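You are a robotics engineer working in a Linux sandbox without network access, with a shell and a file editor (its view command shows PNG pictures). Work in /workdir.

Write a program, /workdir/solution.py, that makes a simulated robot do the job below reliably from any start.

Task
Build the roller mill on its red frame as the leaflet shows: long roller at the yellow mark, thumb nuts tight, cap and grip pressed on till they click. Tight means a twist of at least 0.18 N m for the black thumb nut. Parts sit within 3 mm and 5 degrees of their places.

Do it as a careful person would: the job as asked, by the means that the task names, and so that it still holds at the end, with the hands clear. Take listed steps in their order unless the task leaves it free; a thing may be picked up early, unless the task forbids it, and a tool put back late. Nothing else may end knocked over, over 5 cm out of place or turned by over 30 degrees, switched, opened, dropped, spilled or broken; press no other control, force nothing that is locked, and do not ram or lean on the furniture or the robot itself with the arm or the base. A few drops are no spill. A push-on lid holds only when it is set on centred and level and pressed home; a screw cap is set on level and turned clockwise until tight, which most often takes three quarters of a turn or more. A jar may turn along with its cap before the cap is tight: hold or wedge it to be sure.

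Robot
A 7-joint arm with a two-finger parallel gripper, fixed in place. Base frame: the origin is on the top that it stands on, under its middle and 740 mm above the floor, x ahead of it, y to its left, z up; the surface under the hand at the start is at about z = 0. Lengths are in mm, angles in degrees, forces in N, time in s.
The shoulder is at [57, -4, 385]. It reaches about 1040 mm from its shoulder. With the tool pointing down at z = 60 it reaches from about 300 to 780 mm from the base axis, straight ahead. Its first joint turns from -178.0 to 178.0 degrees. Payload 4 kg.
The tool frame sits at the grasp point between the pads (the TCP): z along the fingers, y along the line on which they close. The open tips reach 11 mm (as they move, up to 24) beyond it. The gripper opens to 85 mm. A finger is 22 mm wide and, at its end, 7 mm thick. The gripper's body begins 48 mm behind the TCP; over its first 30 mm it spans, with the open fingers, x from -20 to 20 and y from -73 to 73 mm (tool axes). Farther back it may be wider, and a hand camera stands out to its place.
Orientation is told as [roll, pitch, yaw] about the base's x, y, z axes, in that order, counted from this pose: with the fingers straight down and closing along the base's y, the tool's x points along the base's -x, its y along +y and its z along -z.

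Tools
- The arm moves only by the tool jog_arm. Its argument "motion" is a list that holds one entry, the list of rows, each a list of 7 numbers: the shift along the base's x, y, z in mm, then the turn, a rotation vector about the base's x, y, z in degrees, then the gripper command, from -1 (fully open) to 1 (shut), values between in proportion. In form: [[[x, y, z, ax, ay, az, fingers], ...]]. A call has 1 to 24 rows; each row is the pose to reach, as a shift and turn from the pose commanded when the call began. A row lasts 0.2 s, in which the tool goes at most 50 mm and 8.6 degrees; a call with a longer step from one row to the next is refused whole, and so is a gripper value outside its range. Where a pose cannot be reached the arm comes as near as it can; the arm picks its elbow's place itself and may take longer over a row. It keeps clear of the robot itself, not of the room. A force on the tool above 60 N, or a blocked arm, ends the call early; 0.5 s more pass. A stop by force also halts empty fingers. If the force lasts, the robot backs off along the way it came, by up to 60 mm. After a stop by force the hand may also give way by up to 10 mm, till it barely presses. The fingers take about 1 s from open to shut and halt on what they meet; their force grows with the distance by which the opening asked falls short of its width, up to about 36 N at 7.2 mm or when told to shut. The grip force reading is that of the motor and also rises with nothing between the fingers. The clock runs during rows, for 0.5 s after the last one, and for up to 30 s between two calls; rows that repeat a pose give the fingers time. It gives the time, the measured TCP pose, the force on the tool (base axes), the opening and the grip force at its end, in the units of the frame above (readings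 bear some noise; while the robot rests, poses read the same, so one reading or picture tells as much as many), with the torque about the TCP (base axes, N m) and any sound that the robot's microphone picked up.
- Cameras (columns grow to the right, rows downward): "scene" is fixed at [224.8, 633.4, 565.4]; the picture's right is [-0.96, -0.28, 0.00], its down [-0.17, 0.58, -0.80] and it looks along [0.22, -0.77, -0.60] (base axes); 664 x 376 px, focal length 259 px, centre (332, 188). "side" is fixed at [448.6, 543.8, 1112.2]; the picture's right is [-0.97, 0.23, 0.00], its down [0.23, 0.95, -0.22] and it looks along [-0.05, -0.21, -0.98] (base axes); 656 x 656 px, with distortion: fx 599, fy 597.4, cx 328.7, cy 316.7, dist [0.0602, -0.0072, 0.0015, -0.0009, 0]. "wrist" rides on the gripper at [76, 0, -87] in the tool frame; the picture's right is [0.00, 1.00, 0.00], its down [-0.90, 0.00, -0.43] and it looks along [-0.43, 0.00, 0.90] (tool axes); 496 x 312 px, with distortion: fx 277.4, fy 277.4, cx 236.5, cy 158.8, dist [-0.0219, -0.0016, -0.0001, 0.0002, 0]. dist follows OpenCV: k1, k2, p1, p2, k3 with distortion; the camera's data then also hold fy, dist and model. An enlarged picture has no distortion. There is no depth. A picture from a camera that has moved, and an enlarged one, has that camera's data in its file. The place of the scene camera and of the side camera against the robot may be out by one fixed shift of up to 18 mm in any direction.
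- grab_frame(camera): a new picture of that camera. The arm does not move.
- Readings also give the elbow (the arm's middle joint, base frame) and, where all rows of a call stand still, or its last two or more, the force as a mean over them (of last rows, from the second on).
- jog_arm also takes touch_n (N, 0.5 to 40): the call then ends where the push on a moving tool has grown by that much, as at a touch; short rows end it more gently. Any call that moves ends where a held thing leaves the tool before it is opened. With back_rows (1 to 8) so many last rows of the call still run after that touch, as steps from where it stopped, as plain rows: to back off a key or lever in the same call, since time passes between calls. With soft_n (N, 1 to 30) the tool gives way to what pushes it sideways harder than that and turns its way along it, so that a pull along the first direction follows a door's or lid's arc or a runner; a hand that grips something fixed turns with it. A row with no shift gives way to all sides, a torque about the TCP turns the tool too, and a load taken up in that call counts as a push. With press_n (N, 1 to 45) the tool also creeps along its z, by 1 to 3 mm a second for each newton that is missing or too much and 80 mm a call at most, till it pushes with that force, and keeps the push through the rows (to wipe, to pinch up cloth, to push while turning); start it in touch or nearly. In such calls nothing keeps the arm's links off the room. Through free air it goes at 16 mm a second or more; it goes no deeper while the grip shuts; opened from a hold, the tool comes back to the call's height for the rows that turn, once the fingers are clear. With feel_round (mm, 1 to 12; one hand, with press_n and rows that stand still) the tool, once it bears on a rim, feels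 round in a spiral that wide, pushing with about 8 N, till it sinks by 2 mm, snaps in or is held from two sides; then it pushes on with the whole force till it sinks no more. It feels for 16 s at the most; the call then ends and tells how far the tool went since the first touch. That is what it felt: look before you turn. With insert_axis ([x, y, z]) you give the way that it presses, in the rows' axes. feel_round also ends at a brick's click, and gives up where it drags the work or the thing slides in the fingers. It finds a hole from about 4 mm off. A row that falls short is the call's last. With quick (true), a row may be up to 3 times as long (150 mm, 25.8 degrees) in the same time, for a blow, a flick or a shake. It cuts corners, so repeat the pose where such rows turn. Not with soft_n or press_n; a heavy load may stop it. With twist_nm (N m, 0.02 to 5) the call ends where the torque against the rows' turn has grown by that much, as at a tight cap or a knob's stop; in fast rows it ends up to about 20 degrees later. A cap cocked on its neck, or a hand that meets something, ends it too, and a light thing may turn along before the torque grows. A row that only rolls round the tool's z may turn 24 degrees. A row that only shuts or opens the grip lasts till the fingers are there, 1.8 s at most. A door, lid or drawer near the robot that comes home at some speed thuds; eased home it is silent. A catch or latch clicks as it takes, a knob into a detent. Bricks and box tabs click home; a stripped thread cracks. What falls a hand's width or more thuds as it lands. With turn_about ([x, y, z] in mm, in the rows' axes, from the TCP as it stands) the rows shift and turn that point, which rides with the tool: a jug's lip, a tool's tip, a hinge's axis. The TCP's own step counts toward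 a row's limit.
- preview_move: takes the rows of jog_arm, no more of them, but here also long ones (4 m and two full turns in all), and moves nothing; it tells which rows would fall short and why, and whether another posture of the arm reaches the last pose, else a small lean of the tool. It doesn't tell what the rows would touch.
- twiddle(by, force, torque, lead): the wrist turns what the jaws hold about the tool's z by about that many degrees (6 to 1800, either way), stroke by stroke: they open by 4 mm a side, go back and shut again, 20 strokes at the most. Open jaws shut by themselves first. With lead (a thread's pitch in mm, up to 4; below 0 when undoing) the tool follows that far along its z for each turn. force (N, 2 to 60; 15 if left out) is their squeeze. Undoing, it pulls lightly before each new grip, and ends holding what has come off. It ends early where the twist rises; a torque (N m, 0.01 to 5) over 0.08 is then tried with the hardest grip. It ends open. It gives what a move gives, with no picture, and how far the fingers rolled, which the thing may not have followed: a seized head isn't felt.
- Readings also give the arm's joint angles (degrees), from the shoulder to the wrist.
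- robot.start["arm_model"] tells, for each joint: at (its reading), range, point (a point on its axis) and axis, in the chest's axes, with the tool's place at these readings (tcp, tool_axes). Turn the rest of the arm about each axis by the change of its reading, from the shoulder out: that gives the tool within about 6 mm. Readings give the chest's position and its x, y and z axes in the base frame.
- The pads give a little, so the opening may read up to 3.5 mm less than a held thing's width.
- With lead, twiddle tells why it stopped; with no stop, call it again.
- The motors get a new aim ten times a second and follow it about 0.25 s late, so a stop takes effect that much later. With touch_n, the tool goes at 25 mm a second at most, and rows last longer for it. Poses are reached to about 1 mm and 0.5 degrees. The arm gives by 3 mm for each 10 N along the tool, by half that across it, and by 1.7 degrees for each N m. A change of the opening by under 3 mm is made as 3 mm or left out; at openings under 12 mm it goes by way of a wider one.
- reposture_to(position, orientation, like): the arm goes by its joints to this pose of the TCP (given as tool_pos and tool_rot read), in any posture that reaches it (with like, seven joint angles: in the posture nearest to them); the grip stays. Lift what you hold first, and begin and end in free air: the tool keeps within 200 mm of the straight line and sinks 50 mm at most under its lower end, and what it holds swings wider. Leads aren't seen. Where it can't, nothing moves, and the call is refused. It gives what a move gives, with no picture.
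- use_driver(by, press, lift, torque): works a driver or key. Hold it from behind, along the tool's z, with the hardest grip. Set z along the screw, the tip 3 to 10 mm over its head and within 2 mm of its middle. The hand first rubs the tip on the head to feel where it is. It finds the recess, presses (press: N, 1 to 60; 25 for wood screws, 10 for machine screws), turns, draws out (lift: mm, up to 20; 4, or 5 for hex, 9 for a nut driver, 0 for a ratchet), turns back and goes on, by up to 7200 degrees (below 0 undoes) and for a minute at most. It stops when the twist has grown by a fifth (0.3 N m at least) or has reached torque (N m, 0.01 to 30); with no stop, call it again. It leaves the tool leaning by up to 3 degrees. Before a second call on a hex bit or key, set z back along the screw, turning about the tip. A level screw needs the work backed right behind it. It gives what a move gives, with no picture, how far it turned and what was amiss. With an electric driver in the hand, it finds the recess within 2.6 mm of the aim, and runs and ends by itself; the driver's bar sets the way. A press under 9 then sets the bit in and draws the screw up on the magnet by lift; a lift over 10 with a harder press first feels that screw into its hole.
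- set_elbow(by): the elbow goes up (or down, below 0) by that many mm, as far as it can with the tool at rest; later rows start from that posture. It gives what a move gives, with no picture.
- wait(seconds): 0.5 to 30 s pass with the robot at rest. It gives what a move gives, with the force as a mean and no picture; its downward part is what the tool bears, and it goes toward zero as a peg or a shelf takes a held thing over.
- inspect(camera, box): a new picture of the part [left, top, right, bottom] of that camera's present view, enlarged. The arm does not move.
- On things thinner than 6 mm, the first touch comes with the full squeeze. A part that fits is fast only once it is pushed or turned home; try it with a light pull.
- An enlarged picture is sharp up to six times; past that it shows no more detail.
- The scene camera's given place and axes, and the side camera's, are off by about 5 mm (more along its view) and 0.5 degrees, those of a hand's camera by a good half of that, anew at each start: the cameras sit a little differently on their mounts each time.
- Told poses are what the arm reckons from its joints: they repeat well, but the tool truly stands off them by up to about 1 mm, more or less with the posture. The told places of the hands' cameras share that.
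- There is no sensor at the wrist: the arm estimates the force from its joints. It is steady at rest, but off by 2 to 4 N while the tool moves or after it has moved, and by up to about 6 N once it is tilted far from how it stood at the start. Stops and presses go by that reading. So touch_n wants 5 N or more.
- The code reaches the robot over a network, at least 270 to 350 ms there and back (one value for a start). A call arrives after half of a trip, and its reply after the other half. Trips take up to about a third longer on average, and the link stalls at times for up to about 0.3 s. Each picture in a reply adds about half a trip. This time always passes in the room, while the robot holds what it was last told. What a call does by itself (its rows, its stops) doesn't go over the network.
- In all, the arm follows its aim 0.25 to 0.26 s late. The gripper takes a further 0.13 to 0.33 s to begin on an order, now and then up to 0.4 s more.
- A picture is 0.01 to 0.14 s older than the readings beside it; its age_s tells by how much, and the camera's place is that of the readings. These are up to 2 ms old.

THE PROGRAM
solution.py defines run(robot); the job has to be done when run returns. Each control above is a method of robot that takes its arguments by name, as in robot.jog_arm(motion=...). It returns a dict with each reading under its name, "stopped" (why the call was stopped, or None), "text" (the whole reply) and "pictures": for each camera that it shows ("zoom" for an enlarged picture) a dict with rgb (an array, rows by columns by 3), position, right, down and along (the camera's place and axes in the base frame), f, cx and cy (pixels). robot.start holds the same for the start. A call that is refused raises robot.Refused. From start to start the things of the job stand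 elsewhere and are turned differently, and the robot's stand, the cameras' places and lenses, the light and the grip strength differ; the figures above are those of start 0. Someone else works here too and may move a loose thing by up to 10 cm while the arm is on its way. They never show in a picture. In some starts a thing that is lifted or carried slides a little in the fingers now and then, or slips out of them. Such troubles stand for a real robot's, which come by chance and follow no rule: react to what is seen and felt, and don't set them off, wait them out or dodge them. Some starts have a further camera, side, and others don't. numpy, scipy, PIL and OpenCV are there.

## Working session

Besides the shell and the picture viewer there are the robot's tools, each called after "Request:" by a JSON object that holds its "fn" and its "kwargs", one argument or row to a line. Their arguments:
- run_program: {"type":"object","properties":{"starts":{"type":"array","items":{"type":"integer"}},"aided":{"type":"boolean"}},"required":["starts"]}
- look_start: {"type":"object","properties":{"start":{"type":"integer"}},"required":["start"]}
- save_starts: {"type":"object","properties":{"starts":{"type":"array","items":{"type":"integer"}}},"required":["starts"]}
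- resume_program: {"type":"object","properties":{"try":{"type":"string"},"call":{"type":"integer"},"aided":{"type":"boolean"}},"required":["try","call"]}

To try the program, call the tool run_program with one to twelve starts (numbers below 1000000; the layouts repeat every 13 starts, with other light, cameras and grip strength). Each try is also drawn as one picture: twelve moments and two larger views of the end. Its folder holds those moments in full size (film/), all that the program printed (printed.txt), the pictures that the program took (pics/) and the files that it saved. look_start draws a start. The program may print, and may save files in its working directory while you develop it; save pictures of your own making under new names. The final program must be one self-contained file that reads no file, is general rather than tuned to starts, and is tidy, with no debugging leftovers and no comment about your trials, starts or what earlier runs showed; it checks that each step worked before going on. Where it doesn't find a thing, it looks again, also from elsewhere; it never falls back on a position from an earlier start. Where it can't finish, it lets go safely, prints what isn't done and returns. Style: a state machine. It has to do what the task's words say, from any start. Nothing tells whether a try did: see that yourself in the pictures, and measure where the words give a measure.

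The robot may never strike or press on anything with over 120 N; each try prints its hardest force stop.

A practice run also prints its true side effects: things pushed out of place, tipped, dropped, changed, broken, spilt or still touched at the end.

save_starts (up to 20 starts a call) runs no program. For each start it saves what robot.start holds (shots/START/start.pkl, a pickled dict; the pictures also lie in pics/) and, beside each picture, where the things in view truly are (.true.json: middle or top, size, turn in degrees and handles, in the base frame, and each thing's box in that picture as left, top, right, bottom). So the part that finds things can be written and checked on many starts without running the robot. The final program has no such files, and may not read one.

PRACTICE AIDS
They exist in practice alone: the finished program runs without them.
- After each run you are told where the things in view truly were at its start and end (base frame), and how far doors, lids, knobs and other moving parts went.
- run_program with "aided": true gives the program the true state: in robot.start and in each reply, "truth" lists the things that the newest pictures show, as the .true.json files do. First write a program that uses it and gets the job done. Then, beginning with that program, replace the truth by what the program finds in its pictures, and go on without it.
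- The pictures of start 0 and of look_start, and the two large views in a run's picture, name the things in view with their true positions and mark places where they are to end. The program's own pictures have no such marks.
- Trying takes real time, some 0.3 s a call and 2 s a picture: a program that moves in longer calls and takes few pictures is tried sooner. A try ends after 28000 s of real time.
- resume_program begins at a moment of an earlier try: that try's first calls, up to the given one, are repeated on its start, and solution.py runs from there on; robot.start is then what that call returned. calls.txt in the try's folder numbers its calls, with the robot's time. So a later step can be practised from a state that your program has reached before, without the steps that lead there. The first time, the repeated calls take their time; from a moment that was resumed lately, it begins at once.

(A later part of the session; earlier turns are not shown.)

```bash
cd /workdir; ls; wc -l src/*; cat build.sh; ls runs | tail -20
```

```text
__pycache__
build.sh
dev
pics
runs
shots
solution.py
src
start0
view
   108 src/a_geometry.py
   136 src/b_shape.py
   206 src/c_models.py
   202 src/d_fit.py
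    56 src/e_kin.py
   112 src/f_world.py
   243 src/g_arm.py
   404 src/h_find.py
   326 src/i_plan.py
    39 src/j_steps.py
   155 src/k_mill.py
   436 src/l_job.py
  2423 total
#!/bin/bash
# build.sh [final | extra.py ...]
cd /workdir
if [ "$1" = final ]; then cat src/[a-z]_*.py | grep -v '#D$' > solution.py
else cat src/a_*.py dev/debug.py src/[b-z]_*.py "$@" > solution.py; fi
python -m py_compile solution.py && wc -l solution.py
032_start46
032_start47
032_start48
032_start49
032_start51
033_start52
033_start53
033_start54
033_start55
033_start56
033_start57
034_start56
035_start56
036_start53
037_start58
037_start59
037_start60
037_start61
037_start62
037_start63
```

```bash
cd /workdir; cat src/g_*
```

```text
# ---------------------------------------------------------------- the arm

DOWN = np.diag([-1.0, 1.0, -1.0])
WIDE_OPEN = 85.0
EASY_RADIUS = 480.0
GIVE = 0.3  # mm along the tool for each newton


class Trouble(Exception):
    """Something did not go as planned; the state machine takes stock and goes on."""


def hand_turn(yaw, lean=0.0):
    """The tool pointing down, leant about the line on which the fingers close; above 0 the camera sinks."""
    return spin(z=yaw) @ spin(y=-lean) @ rigid(DOWN)


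def waypoints(pose, joints):
    """Postures above and round a pose, and toward the middle of the arm's reach, by which a way may lead."""
    inward = unit(pose[:3, 3] * (1, 1, 0)) * (EASY_RADIUS - norm(pose[:2, 3]))
    upright = turned_about(pose, pose[:3, 3], swing(pose[:3, 2], -UP))
    poses = np.array([shift(*inward * share + UP * rise) @ start
                      for start, share, rise in product((pose, upright), (0, 0.3, 1), (25, 60, 110, 170, 250, 350))]
                     + [shift(*heading(way) * far + UP * rise) @ pose
                        for way, (far, rise) in product(range(0, 360, 45), ((45, 0), (45, 30), (45, 110), (95, 15), (140, 60)))])
    return np.vstack([found[np.isfinite(strain)] for found, strain in (postures(poses, swivel) for swivel in (joints[2], 0))])


class Arm:
    def __init__(self, robot, world):
        self.robot, self.world = robot, world
        self.load = None  # the held thing
        self.hold = None  # its pose in the tool's frame
        self.heard_click = False
        self.read(robot.start)
        self.aim, self.opening = self.pose, self.gap

    def read(self, reply):
        turn = Rotation.from_euler("xyz", reply["tool_rot"], degrees=True).as_matrix()
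        self.pose = rigid(turn @ DOWN, reply["tool_pos"])
        self.joints, self.force = np.array(reply["joint angles"]), np.array(reply["wrist_force"])
        self.gap, self.text = reply["finger_gap"], reply["text"]
        self.heard_click |= any(sound in self.text.partition("heard:")[2] for sound in ("click", "snap"))
        self.at_rest = False
        note("   read", reply["t"], self.pose[:3, 3], "F", self.force, "gap", self.gap, reply["stopped"] or "", extra(self.text))  #D
        if self.load:
            self.load.pose = self.pose @ self.hold
        if "left the tool" in (reply["stopped"] or ""):
            self.aim = self.pose
            raise Trouble("the part slipped out of the fingers")
        return reply["stopped"]

    def rest(self):
        """Lets the arm come to rest, so that the readings hold for the next pictures."""
        if not self.at_rest:
            self.read(self.robot.wait(seconds=0.5))
            self.at_rest = True

    def jog(self, rows, **options):
        fingers_at = float(np.clip(1 - 2 * self.opening / WIDE_OPEN, -1, 1))
        return self.read(self.robot.jog_arm(motion=[[[*map(float, row), fingers_at] for row in rows]], **options))

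    def line(self, goal, pace=25.0, **options):
        """Moves straight, by pace mm a row; tells whether it got there."""
        while True:
            start = self.aim
            move = np.r_[goal[:3, 3] - start[:3, 3], rotvec(goal @ inverse(start))]
            count = int(max(norm(move[:3]) / pace, norm(move[3:]) / min(6, pace))) + 1
            rows = np.outer(np.arange(1, min(count, 24) + 1) / count, move)
            stopped = self.jog(rows, **options)
            self.aim = shift(*rows[-1, :3]) @ turned_about(start, start[:3, 3], spin(*rows[-1, 3:]))
            if stopped or norm((self.pose - self.aim)[:3, 3]) > 5 or norm(rotvec(self.pose @ inverse(self.aim))) > 3:
                self.aim = self.pose
                return False
            if count <= 24:
                return True

    def go(self, goal, pace=25.0, **options):
        if not self.line(goal, pace, **options):
            raise Trouble("the hand was stopped on its way")

    def settle(self, goal):
        """Goes to a pose and takes out the error that the readings still show."""
        self.go(goal, 4, touch_n=12)
        for _ in range(2):
            self.rest()
            note("    settle", (goal - self.pose)[:3, 3], rotvec(goal @ inverse(self.pose)))  #D
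            if norm((goal - self.pose)[:3, 3]) > 0.3:
                self.go(goal @ inverse(self.pose) @ self.aim, 0.3)

    def press(self, way, forces):
        """Pushes this way, harder and harder, till a click is heard, and eases off again; tells whether one was."""
        for force in forces:
            if not self.heard_click:
                self.jog(np.zeros((12, 6)), press_n=force, insert_axis=way.tolist())
        self.ease_off()
        return self.heard_click

    def ease_off(self):
        """Takes back what the arm has given under a push."""
        for _ in range(5):
            self.rest()
            along = self.force @ self.pose[:3, 2]
            if along < -3:
                self.jog([[*GIVE * along * self.pose[:3, 2], 0, 0, 0]])
        self.aim = self.pose

    def grip(self, opening):
        self.opening = opening
        self.jog(np.zeros((4, 6)))

    def outline(self):
        """Points on the hand and its load, in the tool's frame."""
        points = hand_points(round(self.gap))
        return np.vstack([points, apply(self.hold, self.load.kind.shape.skin)]) if self.load else points

    def route(self, pose, joints, margin):
        """The shortest way to a posture that keeps this far from all known things, as a list of postures, or None."""
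        world, points = self.world, self.outline()[::2]

        def room(posture, hand):
            placed = apply(hand, points)
            return np.array([world.clearance(placed, (self.load,), table=False), world.link_room(posture),
                             placed[:, 2].min() - world.unknown_below])

        ends = [(room(posture, hand), hand[:3, 3]) for posture, hand in ((self.joints, self.pose), (joints, pose))]

        def free(posture):
            hand = skeleton(posture)[2]
            near_ends = np.min([there - 4 + margin * norm(hand[:3, 3] - at) / 140 for there, at in ends], axis=0)
            return np.all(room(posture, hand) >= np.minimum(margin, near_ends))

        @lru_cache(maxsize=None)
        def clear(a, b):
            between = np.linspace(stops[a], stops[b], int(lengths[a, b] / 2) + 1)[1:-1]
            return all(map(free, chain(between[4::8], between)))

        stops = np.vstack([waypoints(self.pose, self.joints), waypoints(pose, joints)])
        stops = stops[np.unique(np.rint(stops / 3), return_index=True, axis=0)[1]]
        stops = np.array([self.joints, joints, *filter(free, stops)])
        lengths = norm((stops[:, None] - stops) * (1, 1, 1, 1, 0.6, 0.6, 0.2)) + 6
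        for _ in range(800):
            toward = dijkstra(lengths, indices=1, return_predecessors=True)[1]
            path = [0]
            while toward[path[-1]] >= 0:
                path.append(toward[path[-1]])
            if path[-1] != 1:
                break
            blocked = next((leg for leg in zip(path, path[1:]) if not clear(*leg)), None)
            if blocked is None:
                return list(stops[path])
            lengths[blocked] = lengths[blocked[::-1]] = np.inf
        return None

    def travel(self, pose, joints):
        """Goes by the joints to a pose in free air; tells whether it found a way there."""
        route = self.route(pose, joints, FREE_AIR - 4) or self.route(pose, joints, FREE_AIR / 3)
        if not route:
            note("  no route to", pose[:3, 3], joints)  #D
            return False
        note("  travel", len(route) - 1, "legs to", pose[:3, 3], joints, [skeleton(q)[2][:3, 3].round().tolist() for q in route[1:-1]])  #D
        stops = [q for a, b in zip(route, route[1:]) for q in np.linspace(a, b, int(abs(b - a)[:6].max() / 55) + 2)[1:]]
        return all(self.swing_to(skeleton(stop)[2], stop) for stop in stops[:-1]) and self.swing_to(pose, joints)

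    def swing_to(self, pose, joints):
        """Moves by the joints; a posture that the robot refuses is left out of later plans."""
        angles = Rotation.from_matrix(pose[:3, :3] @ DOWN).as_euler("xyz", degrees=True)
        try:
            stopped = self.read(self.robot.reposture_to(position=pose[:3, 3].tolist(), orientation=angles.tolist(),
                                                        like=joints.tolist()))
        except self.robot.Refused:
            note("  REFUSED", self.joints, "->", joints)  #D
            self.world.refused.append(joints)
            return False
        self.aim = self.pose if stopped else pose
        if stopped:
            raise Trouble("the arm was stopped on its way")
        return True


# ---------------------------------------------------------------- the hand camera


class Camera:
    def __init__(self, robot, arm):
        self.robot, self.arm = robot, arm
        self.correction = np.eye(4)  # from the told pose of the camera to its true one
        self.lens = View(robot.start["pictures"]["wrist"])
        self.mount = inverse(arm.pose) @ self.lens.told

    def on_hand(self):
        return self.mount @ self.correction

    def facing(self):
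        return bearing(-self.arm.pose[:3, 0])

    def look(self, points=None, margin=0.0, finest=4.5):
        """A picture of all that the camera sees, or of these points, enlarged to at most so many pixels a mm."""
        self.arm.rest()
        size = self.lens.size
        middle, zoom = size / 2, 1.0
        if points is not None:
            in_camera = apply(inverse(self.arm.pose @ self.on_hand()), np.atleast_2d(points))
            pixels = np.clip(self.lens.pixels(in_camera), 0, size)
            scale = self.lens.focal / max(in_camera[:, 2].mean(), 60)
            span = np.ptp(pixels, axis=0) + 2 * margin * scale + 1
            middle, zoom = (pixels.min(0) + pixels.max(0)) / 2, np.clip(min(*size / span, finest / scale), 1, 5.95)
        half = size / zoom / 2
        middle = np.clip(middle, half, size - half)
        box = [int(round(edge)) for edge in (*(middle - half), *(middle + half))]
        reply = self.robot.inspect(camera="wrist", box=box)
        view = View(reply["pictures"]["zoom"], self.arm.pose @ self.mount, self.correction)
        view.given = View(reply["pictures"]["zoom"]).told  #D
        view.hand = [(fingers(round(self.arm.gap, 1)), self.arm.pose)]
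        keep(view, self.arm)  #D
        return view

    def viewpoints(self, target, distance, slant, facing):
        """Poses and postures from which the camera has the target in plain view, best at this slant and facing."""
        world = self.arm.world
        options = list(product(range(0, 360, 20), (-55, -40, -25, -12, 0, 15), (1.0, 1.15, 1.35)))
        poses, costs = [], []
        for yaw, lean, farther in options:
            pose = hand_turn(yaw, lean) @ shift(*-apply(self.mount, (0, -0.1 * distance, distance * farther)))
            poses.append(shift(*target) @ pose)
            costs.append(abs(abs(lean + 25) - slant) / 12 + 8 * (farther - 1) + (lean < -30)
                         + (0 if facing is None else abs(wrap(yaw - facing)) / 15))
        poses = np.array(poses)
        costs = np.array(costs) + easiness(poses) + norm(rotvec_between(poses, self.arm.pose)) / 180
        around = np.asarray(target) + [(0, 0, 10), (25, 0, 10), (-25, 0, 10), (0, 25, 10), (0, -25, 10)]
        tall = [(thing.kind.shape, thing.pose) for thing in world.things if thing.kind.berth]
        for pose in poses[np.argsort(costs)[:np.isfinite(costs).sum()]]:
            if (not hidden(tall, around, apply(pose, CAMERA_ON_HAND)).any()
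                    and world.clearance(apply(pose, self.arm.outline()), (self.arm.load,)) >= FREE_AIR):
                joints = world.posture(pose)
                if joints is not None:
                    yield pose, joints

    def go_see(self, target, distance, slant=0.0, facing=None):
        """Takes the camera to a viewpoint; tells whether there was one."""
        return any(self.arm.travel(*place) for place in islice(self.viewpoints(target, distance, slant, facing), 5))
```

```bash
cd /workdir; cat src/h_*
```

```text
# ---------------------------------------------------------------- finding things

SURVEY_DISTANCE = 460.0
FAINT_MATCH, SURE_MATCH = 0.2, 0.62  # between these shares, a new find has to be seen from a second side too
ON_TOP = (3, 3, 0.1, 0, 0, 4)  # how far a resting thing may be from where it is thought to be


@dataclass
class Find:
    thing: Thing
    score: float
    view: View


def ranked(finds):
    return sorted(finds, key=lambda find: -find.score)


def same(a, b):
    return a.kind is b.kind and norm(a.middle - b.middle) < 12 and abs(a.tilt - b.tilt) < 20


def opened(mask, size):
    return cv2.morphologyEx(mask.astype(np.uint8), cv2.MORPH_OPEN, np.ones((size, size), np.uint8)) > 0


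def patches(mask):
    """The connected patches of a mask, largest first."""
    count, labels, stats, _ = cv2.connectedComponentsWithStats(mask.astype(np.uint8))
    return [labels == k for k in sorted(range(1, count), key=lambda k: -stats[k, cv2.CC_STAT_AREA])[:40]]


def silhouette(view, shape, pose):
    mask = np.zeros(view.size[::-1], np.uint8)
    for hull in shape.hulls:
        cv2.fillConvexPoly(mask, cv2.convexHull(np.rint(view.project(apply(pose, hull))).astype(np.int32)), 1)
    return mask > 0


def lies(kind, rest):
    """The turns about the upright at which a resting thing has to be tried."""
    period = kind.period if abs(rest[2, 2]) > 0.99 else 360
    return steps(0, period, np.clip(420 / norm(kind.size), 3, 14))[:-1] if period else [0]


def in_sight(view, world):
    """The pixels in which a loose thing may show, and those of them that should show the table if none does."""
    bare = ~view.covered(world.blockers() + view.hand, 0)
    return bare | view.covered([(top.kind.shape, top.pose) for top in world.tops()], 0), bare


def likeness(view, sight, thing):
    """How well the colours within a thing's outline suit it, and those round it the table, from 0 to 1."""
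    (free, bare), kind, mask = sight, thing.kind, silhouette(view, thing.kind.shape, thing.pose)
    inner = view.blueness[mask & free]
    if len(inner) <= 0.45 * mask.sum() or not view.covers(view.project(thing.corners), -5).all():
        return 0.0
    coloured = np.mean(inner < -0.2) if kind.warm else np.mean(inner > -0.3)
    if kind.black:
        coloured *= np.mean(view.rgb[mask & free][:, 2] < 0.85 * np.median(view.rgb[..., 2]))
    solid = 1 if kind in MIRRORS else np.mean(inner < 0.3)
    weight = 0.92 if thing.tilt > 150 else 1.3 if kind in MIRRORS and thing.tilt > 80 and bare[mask].all() else 1
    outside = cv2.distanceTransform(np.uint8(~mask), cv2.DIST_L2, 3) * norm(thing.middle - view.eye) / view.focal
    fringe = np.mean((bare & (view.blueness < 0.15))[(outside > 2) & (outside < 5)])
    return np.prod(np.minimum(1, (coloured + 0.25, solid + 0.25, 1.1 - 1.2 * fringe))) * weight


def recognise(view, point, reach, kinds, world):
    """The things that may rest within reach (mm) of where a picture shows a point, best first."""
    blockers, sight, pixel, finds = world.blockers(), in_sight(view, world), view.project(point)[0], []
    for kind, rest in [(kind, rest) for kind in kinds for rest in kind.rests]:
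        height = apply(rest, kind.middle)[2]
        levels = {world.level(view.on_level(pixel, height + 14) + reach * heading(a)) for a in range(0, 360, 45)}
        slid = []
        for level, yaw in product(levels | {0.0}, lies(kind, rest)):
            pose = shift(*view.on_level(pixel, level + height) - UP * height) @ spin(z=yaw) @ rest
            score, pose = slide(view, kind.shape, pose, reach + 0.25 * norm(kind.size), blur=2.0)
            if world.bears(Thing(kind, pose), level):
                slid.append((score, pose))
        for _, pose in sorted(slid, key=lambda pair: -pair[0])[:3]:
            pose, match = locate([view], kind.shape, pose, (2, 2, 0.5, 0, 0, 6), blockers)
            thing = Thing(kind, pose)
            finds.append(Find(thing, match * likeness(view, sight, thing), view))
    return ranked(finds)


def reconsider(finds, second, world):
    """What the finds at one place turn out to be with a picture from a second side; the thing may lean or lie on something."""
    blockers, sight = world.blockers(), in_sight(second, world)

    def fitted(find, pose, spread, bonus):
        pose, match = locate([find.view, second], find.thing.kind.shape, pose, (*spread, 0.7, 0.7, 0.7), blockers, COARSE)
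        thing = Thing(find.thing.kind, pose)
        return Find(thing, (match * likeness(second, sight, thing) + bonus) * (thing.corners[:, 2].min() > -3), second)

    resting = ranked(fitted(find, find.thing.pose, ON_TOP, 0) for find in finds)
    if resting[0].score > SURE_MATCH:
        return resting[0]
    leans = [np.eye(4)] + [spin(*lean * heading(a)) for lean, a in product((16, 34), range(0, 360, 45))]
    slid = [(*triangulate((find.view, second), find.thing.kind.shape, turned_about(find.thing.pose, find.thing.middle, lean),
                          (8, 25), blockers), find) for find, lean in product(finds, leans)]
    leaning = [fitted(find, pose, (3, 3, 3, 6, 6, 6), -0.07) for _, pose, find in sorted(slid, key=lambda each: -each[0])[:14]]
    return ranked(resting + leaning)[0]


class Finder:
    def __init__(self, robot, world, arm, camera):
        self.robot, self.world, self.arm, self.camera = robot, world, arm, camera
        self.blue = 0.4  # the table's blueness
        self.leads = []  # places that are worth a second look
        self.doubtful = []  # for each place, the finds that a second look has yet to bear out
        self.likely = []  # finds that it left in some doubt: they count only where nothing better turns up
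        self.mistaken = []  # things that it did not bear out

    def table_in_scene(self):
        """The middle of the table within the arm's reach, as the fixed camera shows it."""
        view = View(self.robot.start["pictures"]["scene"])
        points = view.ground[opened(view.blueness > 0.22, 5) & ~view.covered(self.world.blockers(), 25)]
        cells = np.unique(np.rint(points[abs(norm(points) - 520) < 220] / 30), axis=0) * 30
        return cells.mean(0) if len(cells) else self.arm.pose[:3, 3] * (1, 1, 0)

    def overview(self):
        """A wide picture, which also tells how far the table reaches."""
        view = self.camera.look()
        free = ~view.covered(view.hand + self.world.blockers(), 5) & (norm(view.ground - view.eye) < 1200)
        blue = view.blueness[free & (view.blueness > 0.2)]
        if len(blue) > 10000:
            self.blue = float(np.median(blue))
        for patch in patches(opened(free & (view.blueness > 0.65 * self.blue), 5)):
            if patch.sum() > 1500:
                self.world.add_table(view.ground[patch])
        return view

    def unexplained(self, view, odd):
        """Those of the odd pixels that lie within the table's outline and show no known thing."""
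        ground = view.ground[::2, ::2]
        outline = self.world.table[:, :2]
        inside = np.ones(ground.shape[:2], bool)
        for a, b in zip(outline, np.roll(outline, -1, axis=0)):
            inside &= (ground[..., :2] - a) @ unit((a[1] - b[1], b[0] - a[0])) > 5
        return opened(odd & inside.repeat(2, 0).repeat(2, 1) & ~view.covered(view.hand + self.world.blockers(), 3.5), 3)

    def survey(self, focus, study, done, slant=8.0):
        """Looks over the table, from the focus outward, and studies each picture until done() holds."""
        grid = np.array([(x, y, 0.0) for x, y in product(range(-870, 900, 30), repeat=2) if np.hypot(x, y) < 920])
        target, visited, self.leads, pictures = focus * (1, 1, 0), [], [], 0
        while not done() and target is not None and pictures < 20:
            visited.append(target)
            grid = grid[norm(grid - target) > 45]
            if self.camera.go_see(target, SURVEY_DISTANCE, slant):
                view, pictures = self.overview(), pictures + 1
                study(view)
                screens = view.hand + self.world.blockers(*self.world.loose(), *self.world.tops())
                grid = grid[~view.covers(view.project(grid), 30) | (norm(grid - view.eye) > 650)
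                            | hidden(screens, grid, view.eye, 8)]
            todo = grid[self.world.inside_table(grid) > 10]
            todo = todo[~hidden([(STAND.shape, np.eye(4))], todo, (0, 0, 1e5))]
            settled = np.array(visited + [thing.middle * (1, 1, 0) for thing in self.world.loose()])
            target = min((lead for lead in self.leads if norm(settled - lead).min() > 40), key=lambda lead: norm(lead - focus), default=None)
            if len(todo) and (target is None or norm(target - focus) > 200):
                target = todo[np.argmax((norm(todo[:, None] - todo) < 160) @ np.exp(-norm(todo - focus) / 250))]
        return done()

    def find_parts(self, view, kinds):
        """Recognises what stands out from the table in a wide picture; what stays unclear becomes a lead."""
        tensor = view.field(1.0)
        edgy = cv2.dilate(np.uint8(tensor[..., 0] + tensor[..., 1] > 5), np.ones((5, 5), np.uint8)) > 0
        level = cv2.morphologyEx(cv2.GaussianBlur(view.blueness, (0, 0), 2), cv2.MORPH_CLOSE, np.ones((25, 25), np.uint8))
        odd = edgy & (view.blueness < np.maximum(0.25 * self.blue, np.minimum(level, self.blue) - 0.14))
        cut_off = view.covered(view.hand, 7) | ~np.pad(np.ones(view.size[::-1] - 8, bool), 4)
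        for _ in range(30):
            patch = next(iter(patches(self.unexplained(view, odd))), None)
            if patch is None or not kinds():
                break
            points = view.on_level(np.argwhere(patch)[:, ::-1], 10)
            area = patch.sum() * (norm(points.mean(0) - view.eye) / view.focal) ** 2
            if area < 90:
                break
            warm = np.mean(view.blueness[patch] < -0.25)
            coloured = [kind for kind in kinds() if (warm > 0.15 if kind.warm else warm < 0.7)]
            if area > 16000 or norm(points.mean(0)) > 930:
                self.world.clutter.extend(points[::len(points) // 30 + 1])
                odd &= ~patch
            elif np.any(patch & cut_off) or not self.consider(self.identify(points, coloured)):
                self.leads.append(points.mean(0) * (1, 1, 0))
                odd &= ~patch
        self.confirm(kinds)

    def identify(self, points, kinds):
        """Looks closely at the place of these points; gives the likeliest finds there."""
        finds, reach = [], 0.5 * norm(np.ptp(points, axis=0))
        for small, margin in ((True, 22), (False, 72)):
            sized = [kind for kind in kinds if (kind.size.max() < 50) == small]
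            if sized and not (finds and finds[0].score > 0.55):
                finds = ranked(finds + recognise(self.camera.look(points, margin), points.mean(0), reach, sized, self.world))
        note("  identify", finds[0].view.number if finds else None, points.mean(0), [(f.thing.kind.name, round(f.thing.tilt), round(float(f.score), 2)) for f in finds[:9:2]])  #D
        return [find for find in finds if find.score > FAINT_MATCH and not any(same(find.thing, other) for other in self.mistaken)][:5]

    def consider(self, finds):
        """Takes in a sure find that stands free, and keeps the others for a second look; tells whether it took one in."""
        if finds and finds[0].score > SURE_MATCH and self.world.clearance(finds[0].thing.corners, enough=8, table=False) >= 8:
            return self.add(finds[0])
        self.doubtful += [finds] if finds else []
        return False

    def add(self, find):
        """Takes a find into the world, in place of less sure ones that it would be inside of; tells whether it did."""
        thing, rivals = find.thing, self.world.near(find.thing, -3)
        if self.world.holds_something(thing.middle) or any(rival.score > find.score for rival in rivals):
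            return False
        thing.score, self.world.things = find.score, [other for other in self.world.things if other not in rivals]
        if thing.kind in SHAFT_ENDS and thing.tilt < 10:
            ends = {kind: self.shaft_end(Thing(kind, thing.pose), (1, 1, 0.5, 0, 0, 6))[1] for kind in SHAFT_ENDS}
            thing.kind = max(ends, key=ends.get)
            note("    ends", list(ends.values()))  #D
        if thing.kind.reversible and thing.tilt > 90:
            thing.pose = thing.upended
        self.world.things.append(thing)
        note("found", thing.kind.name, thing.middle, thing.tilt, find.score, [r.kind.name for r in rivals] or "")  #D
        return True

    def confirm(self, kinds):
        """Looks at the doubtful finds from a second side, the likeliest first, and takes in those that it bears out."""
        doubtful, self.doubtful = sorted(self.doubtful, key=lambda finds: -finds[0].score), []
        for finds in doubtful:
            finds = [find for find in finds if find.thing.kind in kinds() and not self.world.holds_something(find.thing.middle)]
            place = finds[0].thing.middle if finds else None
            if finds and self.camera.go_see(place, SURVEY_DISTANCE, 25, bearing(place - finds[0].view.eye) + 110):
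                second = self.camera.look(finds[0].thing.corners, 28)
                more = recognise(second, place, 15, {find.thing.kind for find in finds}, self.world)[:3]
                find = reconsider(finds + [Find(each.thing, 0, finds[0].view) for each in more], second, self.world)
                note("  second look", finds[0].view.number, second.number, find.thing.kind.name, find.thing.middle, "tilt", find.thing.tilt, "score", find.score, "from", finds[0].score)  #D
                if find.score < CLEAR_MATCH or not self.add(find):
                    self.mistaken += [each.thing for each in finds]
                    self.likely += [find] if find.score > GOOD_MATCH else []

    def take_in_likely(self, kinds):
        likely, self.likely = ranked(self.likely), []
        for find in likely:
            if find.thing.kind in kinds():
                self.add(find)

    def search_tops(self, focus, kinds):
        """Looks for parts that rest on the mill or the tray, where no blue lies behind them."""
        for top in sorted(self.world.tops(), key=lambda top: norm((top.middle - focus)[:2])):
            if kinds() and self.camera.go_see(top.pose[:3, 3], SURVEY_DISTANCE, 12):
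                low, high = top.kind.shape.blocks[0]
                cells = product(steps(low[0] + 20, high[0] - 20, 60), steps(low[1] + 20, high[1] - 20, 60), [high[2] + 10])
                places = [self.identify(apply(top.pose, np.add(cell, [(-25, -25, 0), (25, 25, 0)])), kinds()) for cell in cells]
                self.doubtful = sorted(filter(None, places), key=lambda finds: -finds[0].score)[:4]
                self.confirm(kinds)

    def shaft_end(self, roller, spread):
        """The pose of a standing roller as the hexagon of its shaft shows it, and the match."""
        shape = SHAFT_ENDS[roller.kind]
        view = self.camera.look(apply(roller.pose, shape.points), 6, 7)
        blockers = self.world.blockers(roller)
        return best(locate_near(view, shape, roller.pose @ spin(z=yaw), spread, blockers) for yaw in range(-30, 30, 10))

    def refit(self, thing, spread=ON_TOP):
        """Looks at a thing again and corrects its pose; tells whether it is still there."""
        shape, blockers = thing.kind.shape, self.world.blockers(thing)
        view = self.camera.look(thing.corners, 12)
        starts = [thing.pose] + [slide(view, shape, thing.pose @ spin(z=yaw), 9, blockers, 2.0)[1]
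                                 for yaw in (range(-30, 30, 10) if thing.kind is GEAR else [0])]
        pose, match = best(locate([view], shape, start, spread, blockers, COARSE[1:]) for start in starts)
        if 180 in thing.kind.tilts and abs(wrap(thing.tilt, 90)) < 5:
            upended = slide(view, shape, Thing(thing.kind, pose).upended, 9, blockers, 2.0)[1]
            other, other_match = locate([view], shape, upended, spread, blockers, COARSE[1:])
            note("  upended", other_match, "as it is", match)  #D
            if other_match > match + 0.03:
                pose, match = other, other_match
        note("  refit", view.number, thing.kind.name, "match", match, "by", apply(pose, thing.kind.middle) - thing.middle, rotvec(pose @ inverse(thing.pose)))  #D
        expected = thing.kind in MIRRORS or thing.score > CLEAR_MATCH and norm((pose - thing.pose)[:3, 3]) < 1.5
        there = match > (WEAK_MATCH if expected else GOOD_MATCH)
        if there:
            thing.pose = pose
        return there

    def refit_load(self):
        """Measures how the load sits in the fingers, also where it has slid or swung; tells whether it is seen."""
        arm, thing = self.arm, self.arm.load
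        shape, blockers = thing.kind.shape, self.world.blockers(thing)
        spread = (1.5, 0.4, 0.4, 0.5, 1.5, 4 if thing.kind is GEAR else 1)
        view = self.camera.look(thing.corners, 8, 7)
        fits = [locate([view], shape, shift(z=-slid) @ thing.pose, spread, blockers, COARSE, arm.pose) for slid in (0, 2.5, 5)]
        pose, match = max(fits, key=lambda fit: fit[1] + 0.05 * (fit is fits[0]))
        if match < 0.55:
            note("  load poor", view.number, match)  #D
            wide, pads = self.camera.look(thing.corners, 30, 3), shift(z=tip(arm.gap) - 8)
            starts = [arm.pose @ shift(x, 0, z) @ pads @ spin(y=turn) @ inverse(pads) @ arm.hold
                      for x, z, turn in product((0, -4, 4), (0, -4, 4, 8), (0, -5, 5, -10, 10, -16, 16, -24, 24))]
            rough = sorted((locate([wide], shape, start, (3, 0.3, 3, 0.3, 4, 1), blockers, COARSE[:6], arm.pose) for start in starts),
                           key=lambda pair: -pair[1])
            fits = [locate([view, wide], shape, start, spread, blockers, COARSE[2:], arm.pose) for start, _ in rough[:5]]
            pose, match = max([(pose, match + 0.04)] + fits, key=lambda fit: fit[1] - angle_between(fit[0][:3, 2], thing.pose[:3, 2]) / 120)
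        note("  load", view.number, thing.kind.name, "match", match, "by", (apply(pose, thing.kind.middle) - thing.middle) @ arm.pose[:3, :3], rotvec(pose @ inverse(thing.pose)) @ arm.pose[:3, :3], "gap", arm.gap, "F", arm.force[2])  #D
        if match > WEAK_MATCH:
            thing.pose, arm.hold = pose, inverse(arm.pose) @ pose
        return match > WEAK_MATCH

    def find_board(self, kind, view):
        """Looks for the frame or the tray among the large warm patches of a picture."""
        found, spread = [], (5, 5, 5 if kind is FRAME else 0.02, 0, 0, 3)
        for patch in patches(self.unexplained(view, view.blueness < -0.3))[:3]:
            spot = view.on_level(np.argwhere(patch)[:, ::-1].mean(0), 25) * (1, 1, 0)
            if patch.sum() * (norm(spot - view.eye) / view.focal) ** 2 > 9000:
                slid = [slide(view, kind.shape, shift(*spot) @ spin(z=yaw), 90) for yaw in range(0, 360, 3)]
                for _, pose in sorted(slid, key=lambda pair: -pair[0])[:6]:
                    pose = slide(view, kind.shape, pose, 10)[1]
                    found.append(locate([view], kind.shape, pose, spread))
        pose, match = best(found)
        note("board", kind.name, sorted(round(m, 2) for _, m in found))  #D
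        if match < 0.4 or not view.covers(view.project(pose[:3, 3]), 30)[0]:
            return None
        close = self.camera.look(apply(pose, kind.corners), 8)
        turns = [locate([close], kind.shape, pose @ spin(z=yaw), spread, reaches=COARSE) for yaw in (0, 180)]
        if kind is FRAME:
            colours = [sample(close.rgb, close.project(apply(pose, MARK)))[:, 0].mean(0) + 10 for pose, _ in turns]
            pose, match = turns[int(np.argmax([green / blue for _, green, blue in colours]))]
        else:
            pose, match = best(turns)
        note("  close", pose[:3, 3], bearing(pose[:3, 0]), [m for _, m in turns])  #D
        if match < 0.35:
            return None
        self.world.things.append(Thing(kind, pose, loose=False))
        return self.world.things[-1]

    def check_tray(self):
        """Forgets the tray and what stood on it if it is no longer where it was."""
        world, tray = self.world, self.world.one(TRAY)
        if tray and self.camera.go_see(tray.middle, SURVEY_DISTANCE, 12):
            on_it = [thing for thing in world.loose() if world.level(thing.middle) == world.level(tray.middle)]
            if not self.refit(tray):
                world.things = [thing for thing in world.things if thing not in (tray, *on_it)]
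                world.unknown_below = 160.0

    def calibrate(self):
        """Finds how the camera sits on the hand, from the finger pads and from the frame seen from all sides.

        Gives the wide pictures that were taken on the way.
        """
        frame, camera, arm = self.world.one(FRAME), self.camera, self.arm
        pads, frames, wide = [], [], []
        for opening in (66, 24):
            arm.grip(opening)
            shape = pad_sides(arm.gap)
            pads.append([(camera.look(), shape), (camera.look(apply(arm.pose, shape.points), 10), shape)])
            for view, _ in pads[-1]:
                view.hand = []
        arm.grip(WIDE_OPEN)
        for turn in (0, 90, 180, 270):
            if camera.go_see(frame.pose[:3, 3], SURVEY_DISTANCE, 25, bearing(frame.pose[:3, 0]) + turn):
                wide.append(self.overview())
                frames.append([(wide[-1], FRAME.shape), (camera.look(frame.corners, 10), FRAME.shape)])
        camera.correction, frame.pose, match = mounting(pads, frames, camera.mount, frame.pose)
        if match < WEAK_MATCH:
            raise Trouble("the camera could not be calibrated")
        for view in wide:
            view.correct(camera.correction)
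        return wide

    def find_leaflet(self, views):
        """Finds the leaflet behind the frame by its outline against the table."""
        frame = self.world.one(FRAME).pose
        outlines = [view.two_tone(view.blueness > 0.45 * self.blue) for view in views]
        front = max(outlines, key=lambda view: -view.pose[:3, 2] @ frame[:3, 1])
        seeds = [frame @ shift(x, y) @ spin(z=yaw) @ spin(x=LEAFLET_LEAN)
                 for x, y, yaw in product(range(-160, 161, 80), range(-300, -130, 40), range(-18, 19, 3))]
        slid = sorted((slide(front, LEAFLET.shape, seed, 45, blur=2.5) for seed in seeds), key=lambda pair: -pair[0])
        found = [locate(outlines, LEAFLET.shape, pose, (20, 20, 0, 1, 0, 4), self.world.blockers(), COARSE, frame)
                 for _, pose in slid[:8]]
        pose, match = best(found)
        note("leaflet", (inverse(frame) @ pose)[:3, 3], rotvec(inverse(frame) @ pose), [round(m, 2) for _, m in found])  #D
        if match > 0.15:
            self.world.things.append(Thing(LEAFLET, pose, loose=False))


def mounting(pads, frames, mount, frame_pose):
    """The camera's correction and the frame's pose that agree best with these (wide, enlarged) pairs of pictures."""
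    def on_hand(correction):
        return lambda values: inverse(mount @ correction @ nudge(values[:6]))

    def on_table(told, k):
        return lambda values: (inverse(told @ correction @ nudge(values[:6]))
                               @ shift(*values[12 + 3 * k:15 + 3 * k]) @ frame_pose @ nudge(values[6:12]))

    tries = []
    for start in product(steps(-7.5, 7.5, 3), steps(-6, 6, 3), steps(-10, 10, 5)):
        values, matches = adjust([(*wide, on_hand(shift(*start)), ()) for wide, _ in pads], [3, 3, 3, 0.02, 0.02, 0.05])
        tries.append((np.mean(matches), shift(*start) @ nudge(values)))
    correction = max(tries, key=lambda pair: pair[0])[1]
    note("pads", sorted(round(m, 2) for m, _ in tries)[::-1], correction[:3, 3])  #D
    spread = np.array([0, 0, 0, 0, 0, 0, 6, 6, 6, 0.05, 0.05, 1] + [0.5] * 3 * len(frames)) + 1e-3
    for which, reaches in ((0, COARSE), (0, COARSE[4:]), (1, COARSE[3:])):
        terms = [(*pair[which], on_hand(correction), ()) for pair in pads]
        terms += [(*pair[which], on_table(pair[which][0].told, k), ()) for k, pair in enumerate(frames)]
        values, matches = adjust(terms, spread, reaches)
        correction, frame_pose = correction @ nudge(values[:6]), frame_pose @ nudge(values[6:12])
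        spread[:6] = 1, 1, 1, 0.3, 0.3, 0.3
        note("mounting", correction[:3, 3], rotvec(correction), frame_pose[:3, 3], rotvec(frame_pose), np.array(matches), values[12:])  #D
    return correction, frame_pose, min(np.mean(matches[:len(pads)]), np.mean(matches[len(pads):]))
```

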